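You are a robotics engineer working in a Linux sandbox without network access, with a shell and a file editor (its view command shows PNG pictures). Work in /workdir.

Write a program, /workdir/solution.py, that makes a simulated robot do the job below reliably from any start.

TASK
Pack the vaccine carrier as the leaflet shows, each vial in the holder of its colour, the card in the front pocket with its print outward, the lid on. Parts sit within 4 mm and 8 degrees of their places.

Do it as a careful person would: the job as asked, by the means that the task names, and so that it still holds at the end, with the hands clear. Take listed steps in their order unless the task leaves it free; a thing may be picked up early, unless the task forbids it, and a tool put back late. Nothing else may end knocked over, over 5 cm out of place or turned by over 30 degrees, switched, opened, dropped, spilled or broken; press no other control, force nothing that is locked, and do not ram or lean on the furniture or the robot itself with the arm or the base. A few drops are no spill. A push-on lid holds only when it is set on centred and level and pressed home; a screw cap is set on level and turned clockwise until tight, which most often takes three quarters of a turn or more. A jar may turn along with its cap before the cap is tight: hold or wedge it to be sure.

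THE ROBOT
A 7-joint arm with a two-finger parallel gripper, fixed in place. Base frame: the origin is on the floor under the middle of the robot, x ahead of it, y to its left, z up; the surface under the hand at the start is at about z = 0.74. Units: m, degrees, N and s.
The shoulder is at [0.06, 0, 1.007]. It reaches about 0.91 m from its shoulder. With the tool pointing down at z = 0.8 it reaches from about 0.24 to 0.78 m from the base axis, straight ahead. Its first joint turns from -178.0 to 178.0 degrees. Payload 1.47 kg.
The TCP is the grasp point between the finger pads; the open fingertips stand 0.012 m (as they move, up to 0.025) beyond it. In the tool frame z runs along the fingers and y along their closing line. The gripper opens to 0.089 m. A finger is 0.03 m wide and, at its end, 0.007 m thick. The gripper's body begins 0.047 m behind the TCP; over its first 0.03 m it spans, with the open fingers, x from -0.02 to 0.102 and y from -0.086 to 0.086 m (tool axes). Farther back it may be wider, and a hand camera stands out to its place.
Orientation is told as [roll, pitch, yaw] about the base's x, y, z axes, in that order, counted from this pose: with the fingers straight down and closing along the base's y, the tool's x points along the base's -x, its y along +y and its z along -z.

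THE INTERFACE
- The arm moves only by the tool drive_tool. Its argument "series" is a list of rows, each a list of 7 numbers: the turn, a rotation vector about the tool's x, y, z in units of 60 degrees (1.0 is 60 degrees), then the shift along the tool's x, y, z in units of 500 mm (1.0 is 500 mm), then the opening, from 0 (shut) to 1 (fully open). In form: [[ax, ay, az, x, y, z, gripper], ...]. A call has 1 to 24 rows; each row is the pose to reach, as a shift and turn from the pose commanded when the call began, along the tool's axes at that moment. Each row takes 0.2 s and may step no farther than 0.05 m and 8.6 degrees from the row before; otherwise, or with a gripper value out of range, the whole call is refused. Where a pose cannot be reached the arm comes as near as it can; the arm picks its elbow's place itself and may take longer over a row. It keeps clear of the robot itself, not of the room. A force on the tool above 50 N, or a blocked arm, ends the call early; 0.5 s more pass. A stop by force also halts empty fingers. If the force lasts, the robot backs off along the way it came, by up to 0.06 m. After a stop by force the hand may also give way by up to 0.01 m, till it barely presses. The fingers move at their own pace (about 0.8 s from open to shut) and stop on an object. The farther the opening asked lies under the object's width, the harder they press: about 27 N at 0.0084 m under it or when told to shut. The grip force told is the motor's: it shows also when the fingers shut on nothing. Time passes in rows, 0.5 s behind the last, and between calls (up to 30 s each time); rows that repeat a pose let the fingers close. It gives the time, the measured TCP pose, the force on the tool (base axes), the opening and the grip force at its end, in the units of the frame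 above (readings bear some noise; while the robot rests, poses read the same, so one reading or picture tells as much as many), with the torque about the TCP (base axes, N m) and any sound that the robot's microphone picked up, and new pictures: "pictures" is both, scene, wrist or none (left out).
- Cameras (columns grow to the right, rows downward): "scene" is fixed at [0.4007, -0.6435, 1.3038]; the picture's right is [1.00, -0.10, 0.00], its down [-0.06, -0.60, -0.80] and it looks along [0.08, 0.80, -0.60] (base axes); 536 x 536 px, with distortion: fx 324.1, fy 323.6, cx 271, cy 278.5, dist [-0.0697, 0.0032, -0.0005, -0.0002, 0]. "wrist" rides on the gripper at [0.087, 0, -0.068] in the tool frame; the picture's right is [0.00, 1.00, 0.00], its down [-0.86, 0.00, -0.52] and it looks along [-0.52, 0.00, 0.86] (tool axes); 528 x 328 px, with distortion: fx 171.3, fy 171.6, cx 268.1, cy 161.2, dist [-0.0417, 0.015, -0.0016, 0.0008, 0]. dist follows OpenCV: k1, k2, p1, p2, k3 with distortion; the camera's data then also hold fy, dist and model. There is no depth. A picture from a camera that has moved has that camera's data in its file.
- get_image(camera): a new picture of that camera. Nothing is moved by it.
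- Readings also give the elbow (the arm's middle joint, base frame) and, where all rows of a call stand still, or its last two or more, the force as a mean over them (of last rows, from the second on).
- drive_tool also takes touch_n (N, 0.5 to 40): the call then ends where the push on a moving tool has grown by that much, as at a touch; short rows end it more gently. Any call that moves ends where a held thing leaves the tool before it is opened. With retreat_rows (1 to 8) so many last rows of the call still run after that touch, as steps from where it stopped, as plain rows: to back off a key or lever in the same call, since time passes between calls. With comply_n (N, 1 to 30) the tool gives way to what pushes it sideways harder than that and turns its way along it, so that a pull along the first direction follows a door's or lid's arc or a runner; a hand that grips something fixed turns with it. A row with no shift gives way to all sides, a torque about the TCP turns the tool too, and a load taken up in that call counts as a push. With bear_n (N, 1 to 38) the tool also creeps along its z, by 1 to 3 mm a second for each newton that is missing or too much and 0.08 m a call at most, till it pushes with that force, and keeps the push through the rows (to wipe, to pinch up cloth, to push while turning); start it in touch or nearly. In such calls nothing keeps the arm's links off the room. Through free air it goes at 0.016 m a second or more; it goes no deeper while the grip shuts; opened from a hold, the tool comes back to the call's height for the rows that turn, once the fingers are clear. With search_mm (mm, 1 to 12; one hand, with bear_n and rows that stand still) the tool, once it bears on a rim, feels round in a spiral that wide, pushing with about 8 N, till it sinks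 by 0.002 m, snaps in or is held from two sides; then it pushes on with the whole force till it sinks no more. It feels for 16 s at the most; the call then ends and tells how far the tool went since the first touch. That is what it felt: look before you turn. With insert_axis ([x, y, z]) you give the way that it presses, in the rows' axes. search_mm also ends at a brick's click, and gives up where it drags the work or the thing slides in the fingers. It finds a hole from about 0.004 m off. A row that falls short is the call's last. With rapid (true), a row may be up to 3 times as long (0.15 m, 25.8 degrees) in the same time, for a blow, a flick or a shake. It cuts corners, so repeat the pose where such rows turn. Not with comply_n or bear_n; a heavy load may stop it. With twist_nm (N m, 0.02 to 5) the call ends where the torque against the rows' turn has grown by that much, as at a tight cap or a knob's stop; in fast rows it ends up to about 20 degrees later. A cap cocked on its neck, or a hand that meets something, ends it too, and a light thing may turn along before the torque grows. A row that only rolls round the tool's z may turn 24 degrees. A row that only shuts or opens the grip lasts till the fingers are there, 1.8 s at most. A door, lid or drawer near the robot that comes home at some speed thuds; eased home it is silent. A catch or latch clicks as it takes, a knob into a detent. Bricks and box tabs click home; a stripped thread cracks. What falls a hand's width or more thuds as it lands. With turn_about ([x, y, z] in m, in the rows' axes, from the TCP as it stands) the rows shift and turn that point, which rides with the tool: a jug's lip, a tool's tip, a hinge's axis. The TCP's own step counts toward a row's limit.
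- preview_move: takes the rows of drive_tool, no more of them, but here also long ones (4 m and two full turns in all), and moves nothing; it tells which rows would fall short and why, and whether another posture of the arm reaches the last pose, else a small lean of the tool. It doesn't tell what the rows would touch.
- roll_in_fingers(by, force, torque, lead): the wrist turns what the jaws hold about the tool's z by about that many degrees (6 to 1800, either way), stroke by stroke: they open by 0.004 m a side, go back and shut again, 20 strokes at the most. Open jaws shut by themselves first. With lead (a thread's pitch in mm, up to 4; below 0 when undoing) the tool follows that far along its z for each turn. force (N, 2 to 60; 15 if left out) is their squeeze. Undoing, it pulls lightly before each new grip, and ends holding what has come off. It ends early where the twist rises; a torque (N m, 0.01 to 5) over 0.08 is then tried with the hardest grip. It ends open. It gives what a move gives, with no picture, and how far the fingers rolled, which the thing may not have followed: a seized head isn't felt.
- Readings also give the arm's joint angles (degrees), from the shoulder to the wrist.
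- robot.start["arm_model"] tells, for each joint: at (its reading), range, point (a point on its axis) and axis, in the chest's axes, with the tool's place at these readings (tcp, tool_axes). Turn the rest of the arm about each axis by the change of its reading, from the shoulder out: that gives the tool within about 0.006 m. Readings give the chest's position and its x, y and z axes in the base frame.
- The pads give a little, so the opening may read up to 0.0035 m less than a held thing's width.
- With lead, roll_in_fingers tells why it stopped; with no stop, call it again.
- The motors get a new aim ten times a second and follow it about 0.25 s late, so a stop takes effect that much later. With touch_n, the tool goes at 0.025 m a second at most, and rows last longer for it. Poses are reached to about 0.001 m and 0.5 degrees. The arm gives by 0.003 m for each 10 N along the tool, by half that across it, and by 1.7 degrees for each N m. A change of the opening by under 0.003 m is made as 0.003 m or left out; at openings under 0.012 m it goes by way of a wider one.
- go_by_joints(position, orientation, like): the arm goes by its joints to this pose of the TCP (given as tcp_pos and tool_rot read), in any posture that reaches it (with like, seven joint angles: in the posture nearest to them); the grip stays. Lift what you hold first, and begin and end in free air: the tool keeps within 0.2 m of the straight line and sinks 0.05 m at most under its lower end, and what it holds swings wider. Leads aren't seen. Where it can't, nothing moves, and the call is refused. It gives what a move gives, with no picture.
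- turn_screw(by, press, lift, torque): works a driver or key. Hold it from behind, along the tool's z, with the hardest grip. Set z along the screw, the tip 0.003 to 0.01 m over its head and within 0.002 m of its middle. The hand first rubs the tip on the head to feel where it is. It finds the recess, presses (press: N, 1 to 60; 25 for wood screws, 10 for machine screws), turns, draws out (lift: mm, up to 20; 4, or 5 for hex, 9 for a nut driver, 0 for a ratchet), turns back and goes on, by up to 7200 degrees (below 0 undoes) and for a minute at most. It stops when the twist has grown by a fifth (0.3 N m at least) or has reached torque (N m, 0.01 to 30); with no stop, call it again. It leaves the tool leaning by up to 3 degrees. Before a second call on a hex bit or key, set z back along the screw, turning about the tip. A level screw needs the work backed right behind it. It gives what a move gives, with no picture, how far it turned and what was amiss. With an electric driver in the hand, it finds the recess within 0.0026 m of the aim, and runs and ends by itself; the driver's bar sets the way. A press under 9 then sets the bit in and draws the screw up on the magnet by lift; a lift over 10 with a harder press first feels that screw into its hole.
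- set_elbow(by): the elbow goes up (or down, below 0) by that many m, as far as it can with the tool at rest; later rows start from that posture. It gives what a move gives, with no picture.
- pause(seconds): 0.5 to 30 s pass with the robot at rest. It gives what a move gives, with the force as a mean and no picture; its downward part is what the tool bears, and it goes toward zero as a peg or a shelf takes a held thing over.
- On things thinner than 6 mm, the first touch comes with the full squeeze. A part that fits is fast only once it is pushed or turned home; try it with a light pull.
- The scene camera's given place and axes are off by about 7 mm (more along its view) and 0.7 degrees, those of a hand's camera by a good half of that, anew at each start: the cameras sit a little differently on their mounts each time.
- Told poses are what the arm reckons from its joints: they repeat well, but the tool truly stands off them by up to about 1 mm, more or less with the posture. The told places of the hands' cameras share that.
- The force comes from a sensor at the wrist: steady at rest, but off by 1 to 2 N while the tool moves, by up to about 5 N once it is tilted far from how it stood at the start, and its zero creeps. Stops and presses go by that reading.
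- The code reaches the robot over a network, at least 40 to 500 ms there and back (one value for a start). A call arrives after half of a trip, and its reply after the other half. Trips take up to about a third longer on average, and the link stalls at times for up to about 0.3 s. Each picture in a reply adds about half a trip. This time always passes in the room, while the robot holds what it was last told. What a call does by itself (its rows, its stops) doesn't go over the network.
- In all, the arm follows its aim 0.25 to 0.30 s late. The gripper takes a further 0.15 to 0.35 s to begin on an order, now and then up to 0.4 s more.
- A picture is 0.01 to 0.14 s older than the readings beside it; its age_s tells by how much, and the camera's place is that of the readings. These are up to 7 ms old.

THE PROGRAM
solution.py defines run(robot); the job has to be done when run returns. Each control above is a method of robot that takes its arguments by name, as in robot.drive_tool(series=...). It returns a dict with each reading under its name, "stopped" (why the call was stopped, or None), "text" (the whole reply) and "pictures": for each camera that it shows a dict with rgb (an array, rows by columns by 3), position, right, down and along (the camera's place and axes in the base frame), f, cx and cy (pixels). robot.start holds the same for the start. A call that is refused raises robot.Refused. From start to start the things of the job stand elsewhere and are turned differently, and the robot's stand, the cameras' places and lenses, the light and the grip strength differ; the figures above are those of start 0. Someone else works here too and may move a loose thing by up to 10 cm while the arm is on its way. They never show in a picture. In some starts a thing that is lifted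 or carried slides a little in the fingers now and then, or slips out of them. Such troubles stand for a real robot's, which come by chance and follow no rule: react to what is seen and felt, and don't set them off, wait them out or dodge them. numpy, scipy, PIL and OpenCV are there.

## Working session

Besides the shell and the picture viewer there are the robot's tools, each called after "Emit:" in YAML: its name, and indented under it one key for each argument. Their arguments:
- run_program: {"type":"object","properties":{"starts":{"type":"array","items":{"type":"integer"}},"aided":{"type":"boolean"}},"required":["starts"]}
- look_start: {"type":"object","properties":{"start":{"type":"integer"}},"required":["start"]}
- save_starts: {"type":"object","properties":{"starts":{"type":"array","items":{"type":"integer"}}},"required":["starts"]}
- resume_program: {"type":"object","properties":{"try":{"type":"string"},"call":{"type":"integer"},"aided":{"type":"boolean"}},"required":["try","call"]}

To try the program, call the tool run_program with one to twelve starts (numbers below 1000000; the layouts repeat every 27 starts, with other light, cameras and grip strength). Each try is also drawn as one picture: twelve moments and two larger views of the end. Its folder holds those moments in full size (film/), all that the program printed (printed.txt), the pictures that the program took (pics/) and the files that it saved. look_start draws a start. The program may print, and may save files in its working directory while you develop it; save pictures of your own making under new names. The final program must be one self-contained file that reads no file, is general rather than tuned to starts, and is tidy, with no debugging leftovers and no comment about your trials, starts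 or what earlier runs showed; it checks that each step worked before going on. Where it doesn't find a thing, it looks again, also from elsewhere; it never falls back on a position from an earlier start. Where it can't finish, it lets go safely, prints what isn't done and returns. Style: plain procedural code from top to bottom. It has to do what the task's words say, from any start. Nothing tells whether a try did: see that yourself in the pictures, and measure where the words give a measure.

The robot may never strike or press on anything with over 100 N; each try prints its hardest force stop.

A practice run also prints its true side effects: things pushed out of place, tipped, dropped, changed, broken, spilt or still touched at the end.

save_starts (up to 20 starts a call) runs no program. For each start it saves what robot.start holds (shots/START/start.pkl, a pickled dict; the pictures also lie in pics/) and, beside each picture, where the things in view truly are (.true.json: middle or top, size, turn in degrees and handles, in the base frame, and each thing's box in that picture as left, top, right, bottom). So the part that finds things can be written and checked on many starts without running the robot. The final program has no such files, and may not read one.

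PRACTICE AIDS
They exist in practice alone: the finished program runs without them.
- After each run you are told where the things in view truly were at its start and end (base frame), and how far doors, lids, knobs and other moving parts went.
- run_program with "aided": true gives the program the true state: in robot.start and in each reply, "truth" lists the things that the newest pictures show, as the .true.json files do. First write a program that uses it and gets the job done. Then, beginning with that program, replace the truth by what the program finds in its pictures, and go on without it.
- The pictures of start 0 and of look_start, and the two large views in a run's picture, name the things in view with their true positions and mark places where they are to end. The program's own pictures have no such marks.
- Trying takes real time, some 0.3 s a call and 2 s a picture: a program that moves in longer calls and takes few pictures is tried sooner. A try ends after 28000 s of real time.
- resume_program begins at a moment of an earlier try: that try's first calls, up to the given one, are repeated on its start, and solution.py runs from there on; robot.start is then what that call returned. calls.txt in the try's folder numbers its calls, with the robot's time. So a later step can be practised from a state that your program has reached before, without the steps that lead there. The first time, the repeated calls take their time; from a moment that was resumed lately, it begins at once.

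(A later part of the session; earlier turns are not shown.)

```bash
cd /workdir && cat src/c_motion.py src/d_find.py src/e_plan.py
```

```text
# ---------------------------------------------------------------- moving the arm

REACH, FOLDED, FULL_OPENING = 0.638, 0.22, 0.0897
HOME, PLAIN_POSTURE = (0.42, 0.08, 1.08, -168), [12, -15, 0, 110, 0, 80, 0]


def note(reply):
    STATE['reply'] = reply
    STATE['tool'] = frame(*reply['tcp_pos'], *reply['tool_rot'][::-1]) @ DOWN
    if STATE['held']:
        STATE['held']['pose'] = STATE['tool'] @ STATE['held']['hold']
    return reply


def stretch(tool):
    """How far this tool pose stretches the arm, from the shoulder to the wrist."""
    wrist = tool[:3, 3] - 0.247 * tool[:3, 2] - STATE['shoulder']
    along = wrist @ tool[:3, 2]
    return np.hypot(along, norm(wrist - along * tool[:3, 2]) - 0.076)


def within_reach(tool):
    while stretch(tool) > REACH + 0.002 and tool[0, 3] > 0.2:
        tool = frame(x=-0.001) @ tool
    return tool


def outward(point):
    """The heading over this point that leaves the last joint in the middle of its range."""
    return 180 + np.degrees(np.arctan2(point[1], point[0] - STATE['shoulder'][0]))


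def coordinates(tool, last_joint=0.0):
    """Place, heading, pitch and roll; the heading is counted the way the last joint can turn."""
    roll, pitch, heading = Rotation.from_matrix((tool @ DOWN)[:3, :3]).as_euler('xyz', degrees=True)
    middle = outward(tool[:3, 3]) - last_joint
    return np.array([*tool[:3, 3], middle + wrap(heading - middle), pitch, roll])


def feels_foam():
    """Foam gives way to the fingers and shows only by a faint, noisy grip force."""
    return (STATE['reply']['gripper_force'] > 0.45
            or any(note(STATE['robot'].pause(seconds=0.5))['gripper_force'] > 0.45 for _ in range(3)))


def slipped(thing):
    if thing['kind'] == 'cover':
        return not feels_foam()
    return STATE['reply']['width'] < STATE['opening'] + 0.4 * (thing['grip']['width'] - STATE['opening'])


def drive(poses, **options):
    """Runs the poses as rows. Tells whether a touch ended them; a slip or any other stop is raised."""
    rows = []
    for pose in poses:
        step = inv(STATE['tool']) @ pose
        turn = Rotation.from_matrix(step[:3, :3]).as_rotvec(degrees=True)
        rows.append([float(value) for value in (*turn / 60, *step[:3, 3] / 0.5, STATE['opening'] / FULL_OPENING)])
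    reply = note(STATE['robot'].drive_tool(series=rows, **options))
    stop, held = reply['stopped'] or '', STATE['held']
    if held and slipped(held):
        STATE['held'] = None
        forget(held)
        raise RuntimeError(f"the {held['kind']} slipped out of the fingers")
    if stop and 'as was asked' not in stop and 'left the tool' not in stop:
        STATE['headroom'] = min(STATE['headroom'] + 0.02, 0.065)
        raise RuntimeError('the arm was stopped on its way')
    return 'as was asked' in stop


def glide(goal, pace=0.04, **options):
    """Moves along a straight line, pace m a row at the most. Tells whether a touch ended the move."""
    for _ in range(12):
        start = coordinates(STATE['tool'], STATE['reply']['joint angles'][6])
        change = coordinates(goal) - start
        count = max(norm(change[:3]) / pace, (abs(change[3]) + norm(change[4:])) / 7.5, 1)
        shares = np.linspace(0, 1, int(np.ceil(count)) + 1)[1:]
        if pace > 0.01 and count > 1:
            shares = np.cumsum(np.hstack([0.3, 0.7, np.ones(len(shares) - 1), 0.7, 0.3]))
            shares /= shares[-1]
        poses = [within_reach(frame(*(start + share * change)) @ DOWN) for share in shares[:22]]
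        if drive(poses + poses[-1:] * 2, **options):
            return True
        if STATE['reply']['stopped']:
            continue
        if norm(STATE['tool'][:3, 3] - poses[-1][:3, 3]) > 0.008:
            break
        if len(shares) <= 22:
            return False
    STATE['awkward'] = True
    raise RuntimeError('the arm fell short of its goal')


def set_opening(width):
    STATE['opening'] = float(np.clip(width, 0, FULL_OPENING))
    for _ in range(3):
        drive([STATE['tool']] * 3)
        if not STATE['reply']['stopped']:
            break
    return STATE['reply']['width']


def raised(tool, height):
    return frame(z=height) @ tool


def backed(tool, distance):
    """The tool pose, drawn back upward in the plane of its pads."""
    closing = tool[:3, 1]
    return frame(*(distance * unit([0, 0, 1] - closing[2] * closing))) @ tool


def overhead(tool):
    """The tool pose, raised till the hand and its load pass over everything on the table."""
    boxes = hand_boxes(STATE['opening'])
    held, headroom = STATE['held'], STATE['headroom']
    if held:
        boxes = np.concatenate([boxes, moved(MODELS[held['kind']]['boxes'], held['hold'])])
        headroom += 0.002 * abs(held['grip']['roll'])
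    top = max([STATE['table'] + RIM] + [-lowest(moved(boxes_of([thing]), DOWN)) for thing in others(held)])
    return raised(tool, max(0.0, top + headroom - lowest(moved(boxes, tool))))


def rise(pace=0.04):
    above = overhead(STATE['tool'])
    if above[2, 3] > STATE['tool'][2, 3] + 0.002:
        glide(above, pace)


def travel(goal):
    """Goes up, across and down to a pose."""
    rise()
    glide(overhead(goal))
    if overhead(goal)[2, 3] > goal[2, 3] + 0.001:
        glide(goal)


def unwind():
    """Brings an arm that has worked itself into an awkward posture back to its plain one, high above the table."""
    if STATE['awkward'] or abs(STATE['reply']['joint angles'][2]) > 80:
        rise()
        lift = np.clip(HOME[2] - STATE['tool'][2, 3], 0, 0.08)
        drive([raised(STATE['tool'], lift * row / 4) for row in range(1, 5)])
        STATE['awkward'] = False
        note(STATE['robot'].go_by_joints(position=list(HOME[:3]), orientation=[0, 0, HOME[3]], like=PLAIN_POSTURE))


def look():
    picture = STATE['robot'].get_image(camera='wrist')['pictures']['wrist']
    return make_view(picture, STATE['tool'], STATE['reply']['width'])


def watch(point, distance, heading, pitch, roll=0.0):
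    """Takes a picture with the point in the clear part of the wrist camera's view."""
    if not STATE['held']:
        unwind()
    back = frame(*(np.array([0.26, 0, -0.966]) * distance - STATE['camera']))
    while pitch > 0 and stretch(frame(*point, heading, pitch, roll) @ DOWN @ back) < FOLDED:
        pitch -= 3
    travel(frame(*point, heading, pitch, roll) @ DOWN @ back)
    return look()


# ---------------------------------------------------------------- finding the things

TRAY = 0.004
CALIBRATION_VIEWS = ((-115, 5, 0.27), (-65, 28, 0.20), (15, 0, 0.23), (65, 28, 0.20), (115, 8, 0.26))
# Viewpoints as shifts along x and y, a turn from the outward heading, and a pitch.
AROUND = ((0, 0, 0, 20), (-0.12, 0, -70, 10), (0, 0, 80, 10))
STATIONS = (((-0.29, -0.36, -50, 10), (-0.02, -0.30, 0, 20), (-0.15, 0.38, 0, 20), (0.02, 0.28, 0, 25)),
            ((0.05, -0.42, 0, 35), (-0.33, -0.46, -40, 5), (-0.20, -0.12, 80, 10), (-0.20, 0.18, 60, 10), (-0.10, 0.52, 0, 25)))


def standing(kind, shift=0.008, height=0.004):
    """The freedom of a thing that stands upright."""
    return shift, shift, height, 0, 0, 600 * shift if MODELS[kind]['period'] else 0


def measure(thing, views, shift=0.004, height=0.002):
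    """Fits a known, standing thing to the pictures anew."""
    return fit(thing['kind'], thing['pose'], views, boxes_of(others(thing)), standing(thing['kind'], shift, height))


def search(kind, views, middle, radius, known, count=1):
    """The best fits of a kind near a place that do not stand in a known thing or in each other."""
    rest, results, chosen = boxes_of(known), [], []
    floor = STATE['table'] + (0 if 'carrier' in kind or kind == 'lid' else TRAY)
    for view in views:
        for pose in guesses(kind, view, middle, radius, floor, count + 1 + COUNTS.get(kind, 1)):
            if gap(moved(MODELS[kind]['boxes'], pose), rest) > -0.008:
                results.append(fit(kind, pose, views, rest, standing(kind), spans=(4, 2.5, 1.5)))
        chosen = []
        for result in sorted(results, key=merit, reverse=True):
            boxes = moved(MODELS[kind]['boxes'], result['pose'])
            sound = (merit(result) > 0.45 and result['colour'] > 0.2 and abs(result['pose'][2, 3] - floor) < 0.01
                     and result['seen'] > 0.3 * len(MODELS[kind]['edges']))
            if sound and len(chosen) < count and gap(boxes, boxes_of(chosen)) > -0.004:
                chosen.append(dict(result, kind=kind, packed=False))
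        if len(chosen) == count and merit(chosen[-1]) > 0.8:
            break
    return chosen


def spot_carrier(kind, places):
    """Looks at one place after the other till the carrier is seen; gives its pose and the picture."""
    for x, y in places:
        point = np.array([x, y, STATE['table']])
        view = watch(point, 0.45, outward(point), 22)
        for result in search(kind, [view], point, 0.25, [STATE['held']] if STATE['held'] else []):
            return result['pose'], view
    raise RuntimeError('the carrier is not to be seen')


def find_carrier():
    """Finds the carrier and, on it, the table's height and how the wrist camera sits on its mount."""
    pose, view = spot_carrier('empty carrier', ((0.60, 0.12), (0.55, -0.15), (0.50, 0.38)))
    point = apply(pose, [0, 0, RIM])
    views = [view] + [watch(point, distance, outward(point) + turn, pitch) for turn, pitch, distance in CALIBRATION_VIEWS]
    for spans in (6, 4, 3), (2, 1.5):
        result = fit('empty carrier', pose, views, boxes_of([]), standing('carrier'), spans=spans, calibrate=True)
        pose = result['pose']
    if merit(result) < 0.7:
        STATE['mount'] = np.eye(4)
        raise RuntimeError('the pictures of the carrier do not agree')
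    STATE['table'] = pose[2, 3]
    STATE['carrier'] = {'kind': 'carrier', 'pose': pose, 'packed': True}
    STATE['things'] = [STATE['carrier']]


def shift_carrier(pose):
    """Notes that the carrier, with all that is in it, stands at this pose."""
    turn = yaw_of(pose) - yaw_of(STATE['carrier']['pose'])
    change = pose @ frame(yaw=wrap(turn, 90) - turn) @ inv(STATE['carrier']['pose'])
    for thing in STATE['things']:
        if thing['packed']:
            thing['pose'] = change @ thing['pose']


def track_carrier(view):
    """Updates the carrier's pose from a picture, and looks for it anew if the picture shows that it is gone.

    Tells whether it stood where it was thought to."""
    carrier = STATE['carrier']
    result = measure(carrier, [view], 0.002, 0.0001)
    if result['seen'] < 20:
        return True
    if merit(result) > 0.6:
        shift = norm((result['pose'] - carrier['pose'])[:2, 3])
        shift_carrier(result['pose'])
        return shift < 0.002
    x, y = carrier['pose'][:2, 3]
    pose, view = spot_carrier('carrier', ((x, y), (x - 0.05, y - 0.15), (x - 0.05, y + 0.15)))
    point = apply(pose, [0, 0, RIM])
    views = [view] + [watch(point, 0.26, outward(point) + turn, 15) for turn in (-70, 70)]
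    load = boxes_of([STATE['held']] if STATE['held'] else [])
    shift_carrier(fit('carrier', pose, views, load, standing('carrier'))['pose'])
    return False


def missing(kind):
    return COUNTS[kind] - sum(thing['kind'] == kind for thing in STATE['things'])


def forget(thing):
    """Strikes a thing from the known ones and notes where it was last thought to be."""
    STATE['things'] = others(thing)
    STATE['last places'].append(thing['pose'][:3, 3])


def review(view, point):
    """Checks the loose things near a point that the picture shows well; raises if any of them is gone."""
    gone = []
    for thing in STATE['things']:
        if not thing['packed'] and norm(thing['pose'][:2, 3] - point[:2]) < 0.2:
            result = measure(thing, [view])
            if result['seen'] > 0.3 * len(MODELS[thing['kind']]['edges']) and merit(result) < 0.25:
                gone.append(thing)
    for thing in gone:
        forget(thing)
    if gone:
        raise RuntimeError(f"the {gone[0]['kind']} is no longer where it was")


def views_from(stations, middle, distance):
    points = [np.array([middle[0] + x, middle[1] + y, STATE['table'] + 0.04]) for x, y, _, _ in stations]
    return [watch(point, distance, outward(point) + turn, pitch) for point, (_, _, turn, pitch) in zip(points, stations)]


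def survey():
    """Looks for the missing parts: around where they were last seen, then over the whole table."""
    while STATE['last places']:
        point = STATE['last places'].pop()
        views = views_from(AROUND, point, 0.26) if any(map(missing, COUNTS)) else []
        for kind in filter(missing, COUNTS):
            STATE['things'] += search(kind, views, point, 0.15, STATE['things'], missing(kind))
    middle, views = STATE['carrier']['pose'][:3, 3], []
    for stations in STATIONS:
        if any(map(missing, COUNTS)):
            views += views_from(stations, middle, 0.33)
        for side in -0.28, 0.30:
            near = sorted(views, key=lambda view: abs(view['told'][1, 3] - middle[1] - side))
            near = [view for view in near if abs(view['told'][1, 3] - middle[1] - side) < 0.36]
            for kind in filter(missing, COUNTS):
                STATE['things'] += search(kind, near, middle + [-0.05, side, 0], 0.31, STATE['things'], missing(kind))


# ---------------------------------------------------------------- choosing a grasp

IMPOSSIBLE = 100
PITCHES = (0, 5, 10, 15, 20, 25)
LEADS = {'holder': 0.060, 'vial': 0.060, 'thermometer': 0.060, 'pack': 0.120, 'cover': 0.040, 'card': 0.050, 'lid': 0.030}


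def grasp(width, point, heading, pitch, roll=0, cost=0.0):
    """A way to hold a thing: the tool's pose in its frame, with the fingertips' middle at the point."""
    tool = frame(*point, heading, 0, roll) @ frame(pitch=pitch) @ DOWN @ frame(z=-tip_length(width))
    return {'tool': tool, 'width': width, 'roll': roll, 'cost': cost + abs(pitch - 8) / 15 + abs(roll) / 3}


def grasps_for(name):
    def dip(pitch):
        return 0.0155 * np.sin(np.radians(abs(pitch)))

    if name == 'holder':
        return [grasp(0.034, (0, 0, 0.0135 + dip(p)), h, p) for h in (90, 270) for p in (*PITCHES, 30, 35)]
    if name == 'vial':
        return [grasp(0.017, (0, 0, 0.039), h, p) for h in range(30, 331, 30) for p in PITCHES]
    if name == 'thermometer':
        return [grasp(0.018 if h % 180 else 0.050, (0, 0, 0.05 - depth), h, p, cost=(0.016 - depth) * 200)
                for h in (0, 90, 180, 270) for p in (-10, *PITCHES) for depth in (0.011, 0.016)]
    if name == 'pack':
        return [grasp(0.022, apply(frame(yaw=h), (x, 0, max(0.095, 0.0905 + dip(p)))), h, p, cost=abs(x) * 200 + 6 * bool(h % 180))
                for h in (-15, 0, 15, 165, 180, 195) for p in (-10, -5, *PITCHES, 30) for x in np.linspace(-0.006, 0.006, 5)]
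    if name == 'cover':
        return [grasp(0.018 if h % 180 else 0.060, (0, 0, 0.016 + dip(p)), h, p, cost=0 if h % 180 else 8)
                for h in (0, 90, 180, 270) for p in (-10, *PITCHES)]
    if name == 'card':
        return [grasp(0.002, (0, 0, 0.098 + dip(p)), h, p, cost=p / 8) for h in (90, 270) for p in (0, 5, 10, 15)]
    # A far lid is reached with the hand rolled about the handle's bar.
    return [grasp(0.017, apply(frame(0, 0, BAR, h, 0, r), [0, 0, abs(r) / 6000 - 0.012]), h, p, r)
            for h in (90, 270) for p in (*PITCHES, 30, 35) for r in range(-45, 46, 5)]


def approach_opening(choice):
    return max(choice['width'] + 0.014, 0.02)


def release_opening(choice):
    return max(choice['width'] + 0.006 + abs(choice['roll']) / 4000, 0.013)


def effort(tool, opening, lift, obstacles):
    """How awkward a tool pose is: tight, stretched or twisted. lift is how far it must rise straight."""
    twist = abs(coordinates(tool)[3] - outward(tool[:3, 3]))
    reach = max(stretch(tool), stretch(raised(tool, lift)))
    if twist > 140 or reach > REACH or stretch(tool) < FOLDED:
        return IMPOSSIBLE * 10
    room = gap(moved(hand_boxes(opening), tool), obstacles)
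    return IMPOSSIBLE * (room < 0) + 1000 * max(0, 0.005 - room) + 100 * max(0, reach - 0.615) + (twist / 100) ** 2


def placing_effort(choice, place, seat, obstacles):
    """The way into a place runs straight down from above the rim; where that is out of reach, at a slant as far as its guides."""
    pose = place['base']['pose'] @ seat
    tool, floor = raised(pose @ choice['tool'], place['drop']), pose[2, 3] - STATE['table']
    guides = min([height for _, height in place['detour']], default=place['entry'] + 0.014)
    return min(effort(tool, release_opening(choice), RIM + 0.012 - floor, obstacles),
               effort(tool, release_opening(choice), guides - floor, obstacles) + 8)


def choose(thing, place):
    """The grasp, and the way to sit in its place, that suit both the picking and the placing best."""
    obstacles, lead = boxes_of(others(thing)), LEADS[family(thing)]
    best, least = None, IMPOSSIBLE
    options = [(choice['cost'] + effort(thing['pose'] @ choice['tool'], approach_opening(choice), lead, obstacles), choice)
               for choice in grasps_for(family(thing))]
    for picking, choice in sorted(options, key=lambda option: option[0]):
        for seat, cost in place['seats']:
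            if picking + cost < least:
                total = picking + cost + placing_effort(choice, place, seat, obstacles)
                if total < least:
                    best, least = dict(choice, seat=seat, effort=total), total
    return best


def place_in(base, x, y, z, yaws, entry, leans=(0,), drop=0.0, detour=()):
    """A place in the frame of a thing of the base kind. entry is the height at which its guides begin, and detour lists the
    shifts along x and heights that lead there. A part may be let go leaning, or as much as drop above its seat."""
    pivot = frame(z=0.005)
    seats = [(frame(x, y, z) @ pivot @ frame(pitch=lean) @ inv(pivot) @ frame(yaw=yaw), abs(lean) * 0.4)
             for yaw in yaws for lean in leans]
    return {'base': base, 'pose': frame(x, y, z, yaws[0]), 'seats': seats, 'entry': entry, 'drop': drop, 'detour': detour}
```

```bash
cd /workdir && cat src/f_handle.py src/z_run.py; cat tail.py; cat dev.py vw.py stats.py
```

```text
# ---------------------------------------------------------------- picking

FOAM_SQUEEZE = 0.86


def refit(thing, views, shift=0.004, height=0.002):
    """Updates a standing thing's pose from the pictures. Tells whether it is still seen there."""
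    result = measure(thing, views, shift, height)
    if merit(result) > 0.45:
        thing['pose'] = result['pose']
    return merit(result) > 0.45


def lose(thing, why):
    forget(thing)
    raise RuntimeError(f"the {thing['kind']} {why}")


def sidestep(thing, distance):
    """The shift that lets the camera see a card's face rather than its edge."""
    return -distance * thing['pose'][:3, 0] * (thing['kind'] == 'card')


def fit_held(thing, view):
    """Fits a held thing to a picture. It may have slid down between the pads; the lid may also turn square to them."""
    kind, pose = thing['kind'], thing['pose']
    poses, squash, freedom = [pose], np.eye(4), (0.001, 0.0005, 0.004, 0.7, 3, 1.5)
    if kind == 'cover':
        kind, freedom = 'held cover', (0.001, 0.0005, 0.004, 0.5, 0.5, 1)
        squash -= (1 - STATE['reply']['width'] / thing['grip']['width']) * np.diag(thing['grip']['tool'][:, 1] ** 2)
    if kind == 'lid':
        closing = STATE['tool'][:3, 1] @ pose[:3, :3]
        square = -np.degrees(np.arctan(closing[2] / closing[0]))
        poses += [pose @ frame(z=BAR, pitch=share * square) @ frame(z=-BAR) for share in (0.25, 0.5, 0.75, 1)]
        freedom = (0.003, 0.002, 0.004, 4, 5, 1.5)
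    poses = [raised(pose, -slide) @ squash for slide in (0, 0.005, 0.01) for pose in poses]
    result = best_fit(kind, poses, [view], boxes_of(others(thing)), freedom, view['tool'] @ frame(z=0.015))
    return dict(result, pose=result['pose'] @ inv(squash))


def twist_of(pack, view):
    """How far a held pack has turned on its round cap: its print, shading and edges all run along its length."""
    eye = camera_of(view)[:3, 3]
    ahead, _, above = apply(inv(pack['pose']), eye)
    slant = max(0, abs(ahead) - 0.015) / (above - 0.045)
    face = np.linspace((0.015, 0, 0.045), (0.015, 0, 0.086), int(68 * slant), endpoint=False)
    section = np.vstack([face, np.linspace((0.015, 0, 0.086), (-0.022, 0, 0.086), 62)]) * [np.sign(ahead), 1, 1]
    surface = section[:, None] + np.linspace((0, -0.057, 0), (0, 0.057, 0), 56)
    off_cap = (abs(surface[..., 1]) > 0.02) | (surface[..., 2] < 0.08)

    def streaks(twist):
        points = apply(pack['pose'] @ frame(yaw=twist), surface)
        shown = off_cap & ~hidden(eye, points.reshape(-1, 3), view['hand'], 0.003).reshape(off_cap.shape)
        shade = sample(view['rgb'], project(view, points)[0], cv2.INTER_CUBIC) @ RED
        return norm((np.clip(shade[2:] - shade[:-2], -4, 4) * shown[2:] * shown[:-2]).mean(1))

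    return max(np.arange(-15, 15.1, 0.5), key=streaks)


def measure_hold(thing, view):
    """Notes how a held thing has slid or turned in the fingers. Tells whether it has, by enough to look again."""
    if thing['kind'] == 'pack':
        pose, least = thing['pose'] @ frame(yaw=twist_of(thing, view)), 0
    else:
        result = fit_held(thing, view)
        pose, least = result['pose'] if merit(result) > 0.7 else thing['pose'], 0.002
    points = MODELS[thing['kind']]['edges'][:, POINT]
    change = abs(apply(pose, points) - apply(thing['pose'], points)).max()
    if change > least:
        thing['pose'], thing['hold'] = pose, inv(view['tool']) @ pose
    return change > 0.002


def shut_on(grip):
    """Grips hard. Tells whether the fingers have stopped at the thing's width."""
    width = set_opening(grip['width'] - 0.012)
    return -0.006 < width - grip['width'] < 0.003 + abs(grip['roll']) / 3000


def shut_on_foam(grip):
    """Grips lightly. The fingers may bounce on foam at first; tells whether they have come to rest on it."""
    tool, calm = STATE['tool'], 0
    set_opening(FOAM_SQUEEZE * grip['width'])
    for _ in range(10):
        before = STATE['reply']['width']
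        drive([tool] * 8)
        width = STATE['reply']['width']
        calm = 0 if STATE['reply']['stopped'] or abs(width - before) > 0.0006 else calm + 1
        if calm == 2:
            return width / grip['width'] > FOAM_SQUEEZE - 0.035 and feels_foam()
    return False


def pick(thing):
    """Looks at the thing from afar and from close by, grips it and lifts it clear."""
    grip = thing['grip']
    views = [watch(top_of(thing) + sidestep(thing, 0.10), 0.22, *coordinates(thing['pose'] @ grip['tool'])[3:])]
    review(views[0], top_of(thing))
    if not refit(thing, views):
        lose(thing, 'is not where it was')
    set_opening(approach_opening(grip))
    travel(frame(*sidestep(thing, 0.05)) @ backed(thing['pose'] @ grip['tool'], 0.035))
    views.append(look())
    least = 0.55 if thing['kind'] == 'cover' else 0.35  # The grey cover has only its faint edges to show.
    if merit(measure(thing, views[1:])) < least or not refit(thing, views):
        lose(thing, 'is not where it was')
    glide(backed(thing['pose'] @ grip['tool'], 0.024))
    if glide(thing['pose'] @ grip['tool'], 0.003, touch_n=4):
        lose(thing, 'cannot be reached: the fingers met something')
    if not (shut_on_foam(grip) if thing['kind'] == 'cover' else shut_on(grip)):
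        set_opening(approach_opening(grip))
        lose(thing, 'is not between the fingers as it should be')
    hold = inv(STATE['tool']) @ thing['pose']
    pinch = apply(hold @ grip['tool'], [0, 0, tip_length(grip['width'])])
    thing.update(hold=frame(y=-pinch[1]) @ hold, origin=thing['pose'])
    STATE['held'] = thing
    rise(0.015)


# ---------------------------------------------------------------- placing

SHIFTS = ((0, 0), (0, 0), (0.0015, 0), (-0.0015, 0), (0, 0.0015), (0, -0.0015))
# How a part may lie when it has missed its seat, as shifts and turns about its middle.
MISSES = ((0, 0, 0), (0, 0, 0.009), (0.007, 0, 0, 0, -4), (-0.007, 0, 0, 0, 4), (0, 0.007, 0, 0, 0, 4), (0, -0.007, 0, 0, 0, -4))


def over(thing, place, height, shift=(0, 0)):
    """The tool pose that holds the thing over its seat, its underside at this height above the table."""
    seat = place['base']['pose'] @ frame(*shift) @ thing['grip']['seat']
    return raised(seat, STATE['table'] + height - seat[2, 3]) @ inv(thing['hold'])


def line_up(thing, place):
    """Brings the held thing to just above its place, measuring the carrier and the hold on the way."""
    for height in (0.014 + 0.003 * abs(thing['grip']['roll']), 0.014, 0.014, 0.014):
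        travel(over(thing, place, RIM + height))
        view = look()
        slid = family(thing) not in ('vial', 'card') and measure_hold(thing, view)
        if track_carrier(view) and not slid and height == 0.014:
            break
    glide(over(thing, place, RIM + 0.014), 0.02)
    if place['entry'] < RIM:
        glide(over(thing, place, place['entry'] + 0.014), 0.02)
    if family(thing) == 'vial':
        refit(place['base'], [look()], 0.001, 0.0003)


def lower(thing, place, shift):
    """Lowers the held thing by touch. Tells whether it came down to its seat."""
    floor = (place['base']['pose'] @ thing['grip']['seat'])[2, 3] - STATE['table'] + place['drop']
    way = [(shift[0] + aside, height, 0.002) for aside, height in place['detour']]
    way += [(shift[0], floor + 0.008, 0.003), (shift[0], floor - (0 if place['drop'] else 0.005), 0.001)]
    glide(over(thing, place, place['entry'] + 0.014, (way[0][0], shift[1])), 0.01)
    for x, height, pace in way:
        if glide(over(thing, place, height, (x, shift[1])), pace, touch_n=3.5):
            break
    return thing['pose'][2, 3] - STATE['table'] - floor < np.clip(place['entry'] - floor - 0.003, 0.005, 0.016)


def let_go(thing, pose):
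    STATE['held'] = None
    thing['pose'] = pose
    set_opening(release_opening(thing['grip']))
    glide(backed(STATE['tool'], 0.025), 0.01)
    rise()


def put(thing, place):
    """Sets the held thing in its place; where it catches on an edge, it is tried a little to the side."""
    for shift in SHIFTS:
        line_up(thing, place)
        if lower(thing, place, shift):
            return let_go(thing, place['base']['pose'] @ place['pose'])
        glide(raised(STATE['tool'], 0.012), 0.01)
    raise RuntimeError(f"the {thing['kind']} does not go into its place")


def put_back(thing):
    """Sets the held thing down, by touch, where it was taken from."""
    for x, y in SHIFTS:
        tool = thing['origin'] @ frame(x / 2, y / 2) @ inv(thing['hold'])
        travel(overhead(tool))
        if not glide(raised(tool, 0.01), 0.004, touch_n=4):
            glide(raised(tool, -0.008), 0.001, touch_n=3)
        if STATE['tool'][2, 3] < tool[2, 3] + 0.01:
            break
    let_go(thing, thing['origin'])


def seated(thing, place):
    """Tells whether the pictures show the thing in its place. A thing seen beside it keeps the pose that it is seen in."""
    kind, views = thing['kind'], []
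    for turn in None, -80, 80:
        thing['pose'] = place['base']['pose'] @ place['pose']
        if turn or kind == 'card':
            point = top_of(thing) + sidestep(thing, 0.12)
            views.append(watch(point, 0.17, outward(point) + (turn or 100), 10))
        else:
            views.append(look())
        if not track_carrier(views[-1]):
            views = [look()]
        wanted = place['base']['pose'] @ place['pose']
        middle = wanted @ frame(z=height_of(thing) / 2)
        poses = [middle @ frame(*miss) @ inv(middle) @ wanted for miss in MISSES]
        freedom = (0.003, 0.003, 0.002, 1.5, 1.5, 2 if MODELS[kind]['period'] else 0)
        result = best_fit(kind, poses, views, boxes_of(others(thing)), freedom, middle)
        error = inv(middle) @ result['pose'] @ inv(wanted) @ middle
        clear = merit(result) > (0.75 if kind == 'cover' and turn is None else 0.5)
        if clear and abs(error[:3, 3]).max() < 0.004 and max(tilt_of(error), abs(yaw_of(error))) < 7:
            thing['pose'] = wanted
            if family(thing) == 'holder':
                refit(thing, views, 0.002, 0.0003)
            return True
    thing['pose'] = result['pose']
    if merit(result) < 0.45:
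        forget(thing)
    return False


def press(lid):
    """Pushes the lid home with the shut fingers on the middle of its handle."""
    set_opening(0)
    tool = lid['pose'] @ grasp(0, (0, 0, height_of(lid)), 270, 0)['tool']
    travel(raised(tool, 0.012))
    if not glide(raised(tool, -0.008), 0.001, touch_n=3):
        raise RuntimeError("the lid's handle is not under the fingers")
    drive([STATE['tool']] * 15, bear_n=36, comply_n=3)
    drive([raised(STATE['tool'], 0.005 * row) for row in range(1, 11)])


# ---------------------------------------------------------------- the job

ATTEMPTS = 7
PACK_SLOTS = ((-0.0855, 0, 0), (0, -0.0855, 90), (0, 0.0855, 90), (0.0855, 0, 0))


def leaflet_steps():
    """What goes where, in the leaflet's order.

    The foam cover narrows in the grip and is let go a little above its posts, so that it has spread when it meets them.
    The lid comes down a little to the back, clear of the card."""
    steps = [(colour + ' holder', place_in('carrier', BAYS[colour], 0, PLATFORM, (0, 180), RAILS, range(-6, 7)))
             for colour in ('orange', 'green')]
    steps += [(colour + ' vial', place_in(colour + ' holder', 0, y, 0.004, range(0, 360, 30), PLATFORM + 0.028))
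              for colour in ('orange', 'green') for y in CELLS]
    steps += [('thermometer', place_in('carrier', 0, 0, PLATFORM, (0, 180), RAILS))]
    steps += [('pack', place_in('carrier', x, y, 0.020, (yaw, yaw + 180), RIM, detour=((0, CORNERS + 0.004),)))
              for x, y, yaw in PACK_SLOTS]
    return steps + [
        ('cover', place_in('carrier', 0, 0, POSTS, (0, 180), CORNERS, drop=0.015)),
        ('card', place_in('carrier', -0.1285, 0, 0.053, (0,), RIM, leans=(-1,), drop=0.002)),
        ('lid', place_in('carrier', 0, 0, RIM - 0.009, (0, 180), RIM, detour=((0.004, RIM + 0.0035), (0.0005, RIM + 0.0035))))]


def loose(kind):
    return [thing for thing in STATE['things'] if thing['kind'] == kind and not thing['packed']]


def fallen_in(kind, place):
    """The part, if it was lost right above its place and is now seen in it."""
    wanted = place['base']['pose'] @ place['pose']
    if missing(kind) and any(norm(point[:2] - wanted[:2, 3]) < 0.01 for point in STATE['last places']):
        thing = {'kind': kind, 'pose': wanted, 'packed': False}
        STATE['things'].append(thing)
        if seated(thing, place):
            return thing
    return None


def bring_nearer(thing):
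    """Sets a part down nearer to the robot, where another of its sort stood, so that it can be gripped anew."""
    spots = [other['origin'] for other in others(thing) if family(other) == family(thing) and 'origin' in other]
    for spot in spots:
        free = gap(moved(MODELS[thing['kind']]['boxes'], spot), boxes_of(others(thing))) > 0.005
        if free and norm(spot[:2, 3]) < norm(thing['pose'][:2, 3]) - 0.02:
            thing['grip'] = choose(thing, place_in({'pose': spot}, 0, 0, 0, (0, 180), height_of(thing)))
            if thing['grip']:
                pick(thing)
                thing['origin'] = spot @ thing['grip']['seat']
                return put_back(thing)


def next_part(kind, place):
    """The nearest loose part of the kind that the hand can take to the place."""
    if STATE['last places'] or not loose(kind):
        survey()
    parts = sorted(loose(kind), key=lambda thing: thing['pose'][0 if kind == 'pack' else 1, 3])
    if not parts:
        raise RuntimeError(f'no {kind} is to be seen')
    for thing in parts:
        thing['grip'] = choose(thing, place)
        if thing['grip']:
            return thing
    bring_nearer(parts[0])
    raise RuntimeError(f'no single grasp takes the {kind} from where it stood to its place')


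def pack(kind, place):
    """Puts one part of the kind in its place and checks that it is there."""
    place = dict(place, base=next(thing for thing in STATE['things'] if thing['kind'] == place['base']))
    thing = fallen_in(kind, place)
    if not thing:
        thing = next_part(kind, place)
        if kind == 'lid':  # The held lid hides the carrier.
            track_carrier(watch(top_of(place['base']), 0.2, 270, 20))
        pick(thing)
        put(thing, place)
    there = seated(thing, place)
    if there and kind == 'lid':
        press(thing)
        there = seated(thing, place)
    if not there:
        raise RuntimeError(f'the {kind} is not seen in its place')
    thing['packed'] = True


def free_hand():
    """Gets the hand empty and clear of everything."""
    if STATE['held']:
        put_back(STATE['held'])
    if STATE['reply']['width'] > STATE['opening'] + 0.001:
        set_opening(STATE['reply']['width'] + 0.008)
    rise()


def persist(step, *arguments):
    """Runs a step, starting over with a free hand after each setback. Tells whether it worked."""
    for _ in range(ATTEMPTS):
        try:
            free_hand()
            step(*arguments)
            return True
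        except (RuntimeError, STATE['robot'].Refused) as setback:
            print(f'Setback: {setback}.')
    return False


def begin(robot):
    STATE.update(robot=robot, things=[], held=None, mount=np.eye(4), table=0.74, opening=FULL_OPENING, headroom=0.025,
                 awkward=True, shoulder=np.add(robot.start['chest position'], robot.start['arm_model']['point'][1]))
    STATE['last places'] = []
    note(robot.start)
    STATE['camera'] = apply(inv(STATE['tool']), robot.start['pictures']['wrist']['position'])


def run(robot):
    begin(robot)
    steps = leaflet_steps()
    if persist(find_carrier) and persist(survey):
        while steps and persist(pack, *steps[0]):
            steps.pop(0)
    persist(travel, frame(*HOME) @ DOWN)
    print('Not done: ' + ', '.join(kind for kind, _ in steps) + '.' if steps else 'The carrier is packed.')


# ======== dev logging
import pickle as _pk, time as _tm, traceback as _tb, copy as _cp, builtins as _bi
_LOG=[];_TXT=[];_N=[1];_TR=[None]
def dbg(*a): _TXT.append(' '.join(str(x) for x in a))
def print(*a): dbg('PRINT',*a);_bi.print(*a)
def ps(T): return '(%.4f %.4f %.4f y%.1f t%.1f)'%(*T[:3,3],yaw_of(T),tilt_of(T))
def rs(r): return ps(r['pose'])+' e%.2f c%.2f n%d'%(r['edges'],r['colour'],r['seen'])
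def _snapstate(): return _cp.deepcopy({k:v for k,v in STATE.items() if k not in('robot','reply')})
def _centre(h): return apply(h['pose'],[0,0,height_of(h)/2])
def _true(h):
    if not _TR[0]: return None
    word={'cover':'cover','pack':'pack','card':'card','lid':'lid','vial':'capped','holder':'holder','thermometer':'thermo','carrier':'vaccine carrier'}[family(h)]
    T=[t for t in _TR[0] if word in t['name'] or (word=='cover' and 'pad' in t['name'])]
    return min(T,key=lambda t:norm(np.array(t['centre'])-_centre(h))) if T else None
def look():
    r=STATE['robot'].get_image(camera='wrist');pic=r['pictures']['wrist']
    v=make_view(pic,STATE['tool'],STATE['reply']['width']);v['id']=len(_LOG)
    who='/'.join(f.name for f in _tb.extract_stack()[-5:-1] if f.name not in('run','_run0','<module>','w','pack','persist'))
    small=dict(pic,rgb=cv2.imencode('.jpg',np.asarray(pic['rgb'],np.uint8)[:,:,::-1],[cv2.IMWRITE_JPEG_QUALITY,96,cv2.IMWRITE_JPEG_SAMPLING_FACTOR,cv2.IMWRITE_JPEG_SAMPLING_FACTOR_444])[1])
    T=r.get('truth');_TR[0]=T['things'] if isinstance(T,dict) else T
    _LOG.append(dict(pic=small,tool=STATE['tool'],width=STATE['reply']['width'],state=_snapstate(),who=who,truth=_TR[0],call=_N[0]))
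    dbg('LOOK',v['id'],who,'call',_N[0],np.round(coordinates(STATE['tool']),3).tolist(),'q',np.round(STATE['reply']['joint angles']).astype(int).tolist())
    _N[0]+=1
    h=STATE['held'];t=h and _true(h)
    if t: dbg('  TRUTH',h['kind'],t['name'],'tool-frame diff',np.round((np.array(t['centre'])-_centre(h))@STATE['tool'][:3,:3]*1000,1).tolist(),'tilt',t['tilt'],'w',STATE['reply']['width'])
    return v
_drive0=drive
def drive(poses,**o):
    try: return _drive0(poses,**o)
    finally:
        r=STATE['reply'];_N[0]+=1;err=norm(STATE['tool'][:3,3]-poses[-1][:3,3])
        if r['stopped'] or err>.003 or o or norm(r['contact_force'])>6: dbg('  drive',_N[0]-1,o,'t',r['time_s'],'stop',(r['stopped'] or '')[:60],'err %.4f'%err,r['tcp_pos'],'F',r['contact_force'],'w',r['width'],r['joint angles'] if err>.003 and not r['stopped'] else '')
        if STATE['held'] and STATE['held']['kind']=='cover': dbg('  foam w',r['width'],'gf',r['gripper_force'])
        for l in r['text'].split('\n'):
            if any(w in l.lower() for w in ('sound','hear','click','thud')): dbg('  SOUND',_N[0]-1,l)
_fit0=fit
def fit(kind,pose,views,*a,**k):
    r=_fit0(kind,pose,views,*a,**k)
    st=_tb.extract_stack();who=st[-3 if st[-2].name=='measure' else -2].name
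    if who not in('search','best_fit','<genexpr>') and (who!='review' or (merit(r)<.45 and r['seen']>.3*len(MODELS[kind]['edges']))):
        d=inv(pose)@r['pose']
        dbg('  fit',who,kind,[v.get('id') for v in views],rs(r),'d',np.round(d[:3,3]*1000,1).tolist(),np.round(Rotation.from_matrix(d[:3,:3]).as_rotvec(degrees=True),1).tolist())
    return r
_bf0=best_fit
def best_fit(kind,poses,views,*a):
    r=_bf0(kind,poses,views,*a);d=inv(poses[0])@r['pose']
    dbg('  fit',_tb.extract_stack()[-2].name,kind,[v.get('id') for v in views],rs(r),'d',np.round(d[:3,3]*1000,1).tolist(),np.round(Rotation.from_matrix(d[:3,:3]).as_rotvec(degrees=True),1).tolist())
    return r
def _wrap(name,before=None,after=None):
    f=globals()[name]
    def w(*a,**k):
        if before: before(*a,**k)
        r=f(*a,**k)
        if after: after(r,*a,**k)
        return r
    globals()[name]=w
def _count(*a): _N[0]+=1
_wrap('unwind',lambda: dbg('UNWIND') if STATE['awkward'] or abs(STATE['reply']['joint angles'][2])>80 else None)
_wrap('search',None,lambda r,kind,views,*a,**k: dbg('  search',kind,[v.get('id') for v in views],'; '.join(rs(x) for x in r)))
_wrap('choose',None,lambda c,t,p: dbg('PLAN',t['kind'],*(['effort %.1f'%c['effort'],np.round(coordinates(t['pose']@c['tool']),3).tolist(),np.round(coordinates(p['base']['pose']@c['seat']@c['tool']),3).tolist()] if c else ['NONE'])))
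_wrap('twist_of',None,lambda r,t,v: dbg('  twist',r,'true',_true(t) and round(wrap(_true(t)['yaw']-90-yaw_of(t['pose']),180),1)))
_wrap('pick',None,lambda r,t: dbg('PICKED',t['kind'],STATE['reply']['width'],STATE['reply']['gripper_force'],STATE['reply']['contact_force']))
_wrap('lower',None,lambda r,t,p,s: dbg('LOWERED',t['kind'],r,s,'depth %.1f'%(1000*(t['pose']-p['base']['pose']@t['grip']['seat'])[2,3]),STATE['reply']['contact_force'],ps(inv(p['base']['pose'])@t['pose'])))
def _seated(r,t,p):
    q=_true(t);s=''
    if q: s='true-wanted %s tilt %s'%(np.round((np.array(q['centre'])-apply(p['base']['pose']@p['pose'],[0,0,height_of(t)/2]))@STATE['carrier']['pose'][:3,:3]*1000,1).tolist(),q['tilt'])
    dbg('SEATED',t['kind'],r,s)
_wrap('seated',None,_seated)
_run0=run
def run(robot):
    t=_tm.process_time()
    try: globals().get('experiment',_run0)(robot)
    except Exception: print(_tb.format_exc())
    dbg('END cpu %.0f time'%(_tm.process_time()-t),STATE['reply']['time_s'],'calls',_N[0],'pics',len(_LOG))
    _pk.dump(dict(log=_LOG,end=_snapstate()),open('log.pkl','wb'));open('dbg.txt','w').write('\n'.join(_TXT)+'\n')
    _bi.print(_TXT[-1])
import pickle,time,glob,json,sys,cv2,numpy as np
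from montage import montage
for f in sorted(glob.glob('/workdir/src/[a-z]_*.py')): exec(compile(open(f).read(),f,'exec'))
STATE.update(mount=np.eye(4),things=[])
NOBOX=np.zeros((0,5,3))
def tool_from(r): return frame(*r['tcp_pos'],*r['tool_rot'][::-1])@DOWN
def oldviews(path): return [make_view(c,tool_from(r),r['width']) for t,c,r in pickle.load(open(path,'rb'))]
def canvas(view,sc): return cv2.resize(np.clip(view['rgb'],0,255).astype(np.uint8)[:,:,::-1],None,fx=sc,fy=sc,interpolation=cv2.INTER_CUBIC)
def dot(im,p,sc,col,r=1.2): cv2.circle(im,tuple(int(v) for v in ((p+.5)*sc-.5)*8),int(r*8),col,-1,cv2.LINE_AA,3)
def overlay(im,view,kind,pose,rest,sc):
    e,pts,off,pull=trace(view,kind,pose,rest,1.5)
    for p,o in zip(project(view,pts)[0],off): dot(im,p,sc,(0,255,0) if abs(o)<.7 else (0,0,255) if np.isfinite(o) else (255,0,255))
def crop(im,view,pose,sc,w=140,h=110,z=.04):
    c=project(view,apply(pose,[[0,0,z]]))[0][0]
    x=int(np.clip(c[0]-w/2,0,528-w)*sc);y=int(np.clip(c[1]-h/2,0,328-h)*sc)
    return im[y:y+int(h*sc),x:x+int(w*sc)]
def show(view,kind,pose,rest=NOBOX,sc=3,w=140,h=110,text='',z=.04):
    im=canvas(view,sc);overlay(im,view,kind,pose,rest,sc);im=crop(im,view,pose,sc,w,h,z).copy()
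    cv2.putText(im,text,(4,16),0,.5,(0,255,255),1);return im
def ps(T): return '(%.4f %.4f %.4f y%.1f t%.1f)'%(*T[:3,3],yaw_of(T),tilt_of(T))
def rs(r): return ps(r['pose'])+' e%.2f c%.2f n%d'%(r['edges'],r['colour'],r['seen'])
def load(run):
    D=pickle.load(open(f'/workdir/runs/{run}/log.pkl','rb'))
    STATE.update(D['end'])
    for l in D['log']:
        if np.ndim(l['pic']['rgb'])<3: l['pic']['rgb']=cv2.imdecode(l['pic']['rgb'],1)[:,:,::-1]
    V=[dict(make_view(l['pic'],l['tool'],l['width']),id=i) for i,l in enumerate(D['log'])]
    return D,V
def dims(kind,cases,zs=.0005):
    """cases: (mount,pose,views,rest). Fits per group: dz, growth in x, growth in y (mm), with z of each case held."""
    M=MODELS[kind];E0=M['edges'].copy();G=int(E0[-1,GROUP])+1;g=E0[:,GROUP].astype(int)
    def basis(e):
        o=np.zeros((len(e),3,3));o[:,0,2]=1
        n=unit(np.cross(e[:,ALONG],[0,0,1]));vert=e[:,ALONG][:,2]!=0;n[vert]=[0,1,0]
        ref=e[:,POINT] if kind!='x' else 0
        n*=np.sign((n*ref).sum(1)+1e-12)[:,None]
        o[:,1,0]=n[:,0];o[:,2,1]=n[:,1];return o
    tot=np.zeros((G,3));poses=[c[1] for c in cases]
    for span in(3,3,2,1.5,1.5):
        A=[];b=[]
        for k,(mount,_,views,rest) in enumerate(cases):
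            STATE['mount']=mount
            for v in views:
                e,p,off,pull=trace(v,kind,poses[k],rest,span);f=np.isfinite(off)
                if not f.any(): continue
                e,p,off,pull=e[f],p[f],off[f],pull[f]
                r=np.zeros((len(e),3*G+3*len(cases)));loc=pull@poses[k][:3,:3];B=np.einsum('nkj,nj->nk',basis(e),loc)
                for j in range(3): r[np.arange(len(e)),3*e[:,GROUP].astype(int)+j]=B[:,j]
                r[:,3*G+3*k:3*G+3*k+3]=levers(poses[k],p,pull)[:,[0,1,5]]
                A.append(r);b.append(off)
        A=np.vstack(A);b=np.hstack(b);x=np.zeros(A.shape[1])
        for w in(2,1,.5,.4):
            W=1/(1+((b-A@x)/w)**2)/.25;x=np.linalg.solve(A.T*W@A+np.eye(len(x))/.01**2,A.T@(W*b))
        tot+=x[:3*G].reshape(G,3)
        M['edges']=E0.copy();M['edges'][:,POINT]+=np.einsum('nk,nkj->nj',tot[g],basis(E0))
        for k in range(len(cases)): s=x[3*G+3*k:][:3];poses[k]=poses[k]@nudge([s[0],s[1],0,0,0,s[2]])
    print(kind,'n',len(b),'mad %.2f'%np.median(abs(b-A@x)),'(dz,gx,gy) per group:',np.round(tot*1000,1).tolist());M['edges']=E0
from dev import *
# python3 vw.py run ids cols scale x0 y0 x1 y1 [o]  -> v/a.png ; o = overlay the state at that look
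D,V=load(sys.argv[1]);ims=[];sc=float(sys.argv[4]);x0,y0,x1,y1=[int(int(a)*sc) for a in sys.argv[5:9]]
for i in map(int,sys.argv[2].split(',')):
    im=canvas(V[i],sc)
    if len(sys.argv)>9:
        STATE.update(D['log'][i]['state'])
        for t in STATE['things']: overlay(im,V[i],t['kind'],t['pose'],boxes_of(others(t)),sc)
    im=im[y0:y1,x0:x1].copy();cv2.putText(im,str(i),(4,20),0,.7,(0,255,255),2);ims.append(im)
montage(ims,'v/a.png',int(sys.argv[3]))
import re,glob,sys,collections,numpy as np
S=collections.defaultdict(list);M=collections.defaultdict(list);L=collections.defaultdict(list)
for f in [g for a in sys.argv[1:] for g in sorted(glob.glob(f'runs/{a}_*/dbg.txt'))]:
    for l in open(f):
        m=re.match(r'SEATED (.*?) (True|False) true-wanted \[(.*?)\] tilt (\d+)',l)
        if m:
            v=np.array(eval(m[3]+','+m[4]));k=m[1].split()[-1]
            if abs(v[:3]).max()<25: S[k].append(v)
        if l.startswith('SEATED') and 'False' in l: print(f,l.strip())
        m=re.match(r'  fit (\S+) (.*?) \[(.*?)\] .* e(\S+) c(\S+) n(\d+)',l)
        if m and int(m[6])>=10: M[m[1],m[2].split()[-1],m[3].count(',')+1].append(float(m[4])*(.5+.5*np.fmin(float(m[5]),1)))
        m=re.match(r'LOWERED (.*?) (True|False) \((.*?)\) depth (\S+)',l)
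        if m: L[m[1].split()[-1],m[2]].append(float(m[4]))
for k,v in S.items(): v=np.array(v);print(k,len(v),'mean',v.mean(0).round(1),'maxabs',abs(v).max(0))
for k in sorted(M): v=np.sort(M[k]);print(k,len(v),v[:4].round(2),'med %.2f'%np.median(v))
for k in sorted(L): v=np.sort(L[k]);print(k,len(v),v[:2],np.median(v),v[-3:])
```

```bash
cd /workdir; ls runs | tail -20
```

```text
037_start1031
037_start1058
037_start134
037_start33
037_start73
038_start1031
038_start33
038_start73
039_start1004
039_start1005
039_start1016
039_start1019
039_start1022
039_start1024
039_start1028
039_start1031
039_start1050
039_start1058
039_start61
039_start73
```

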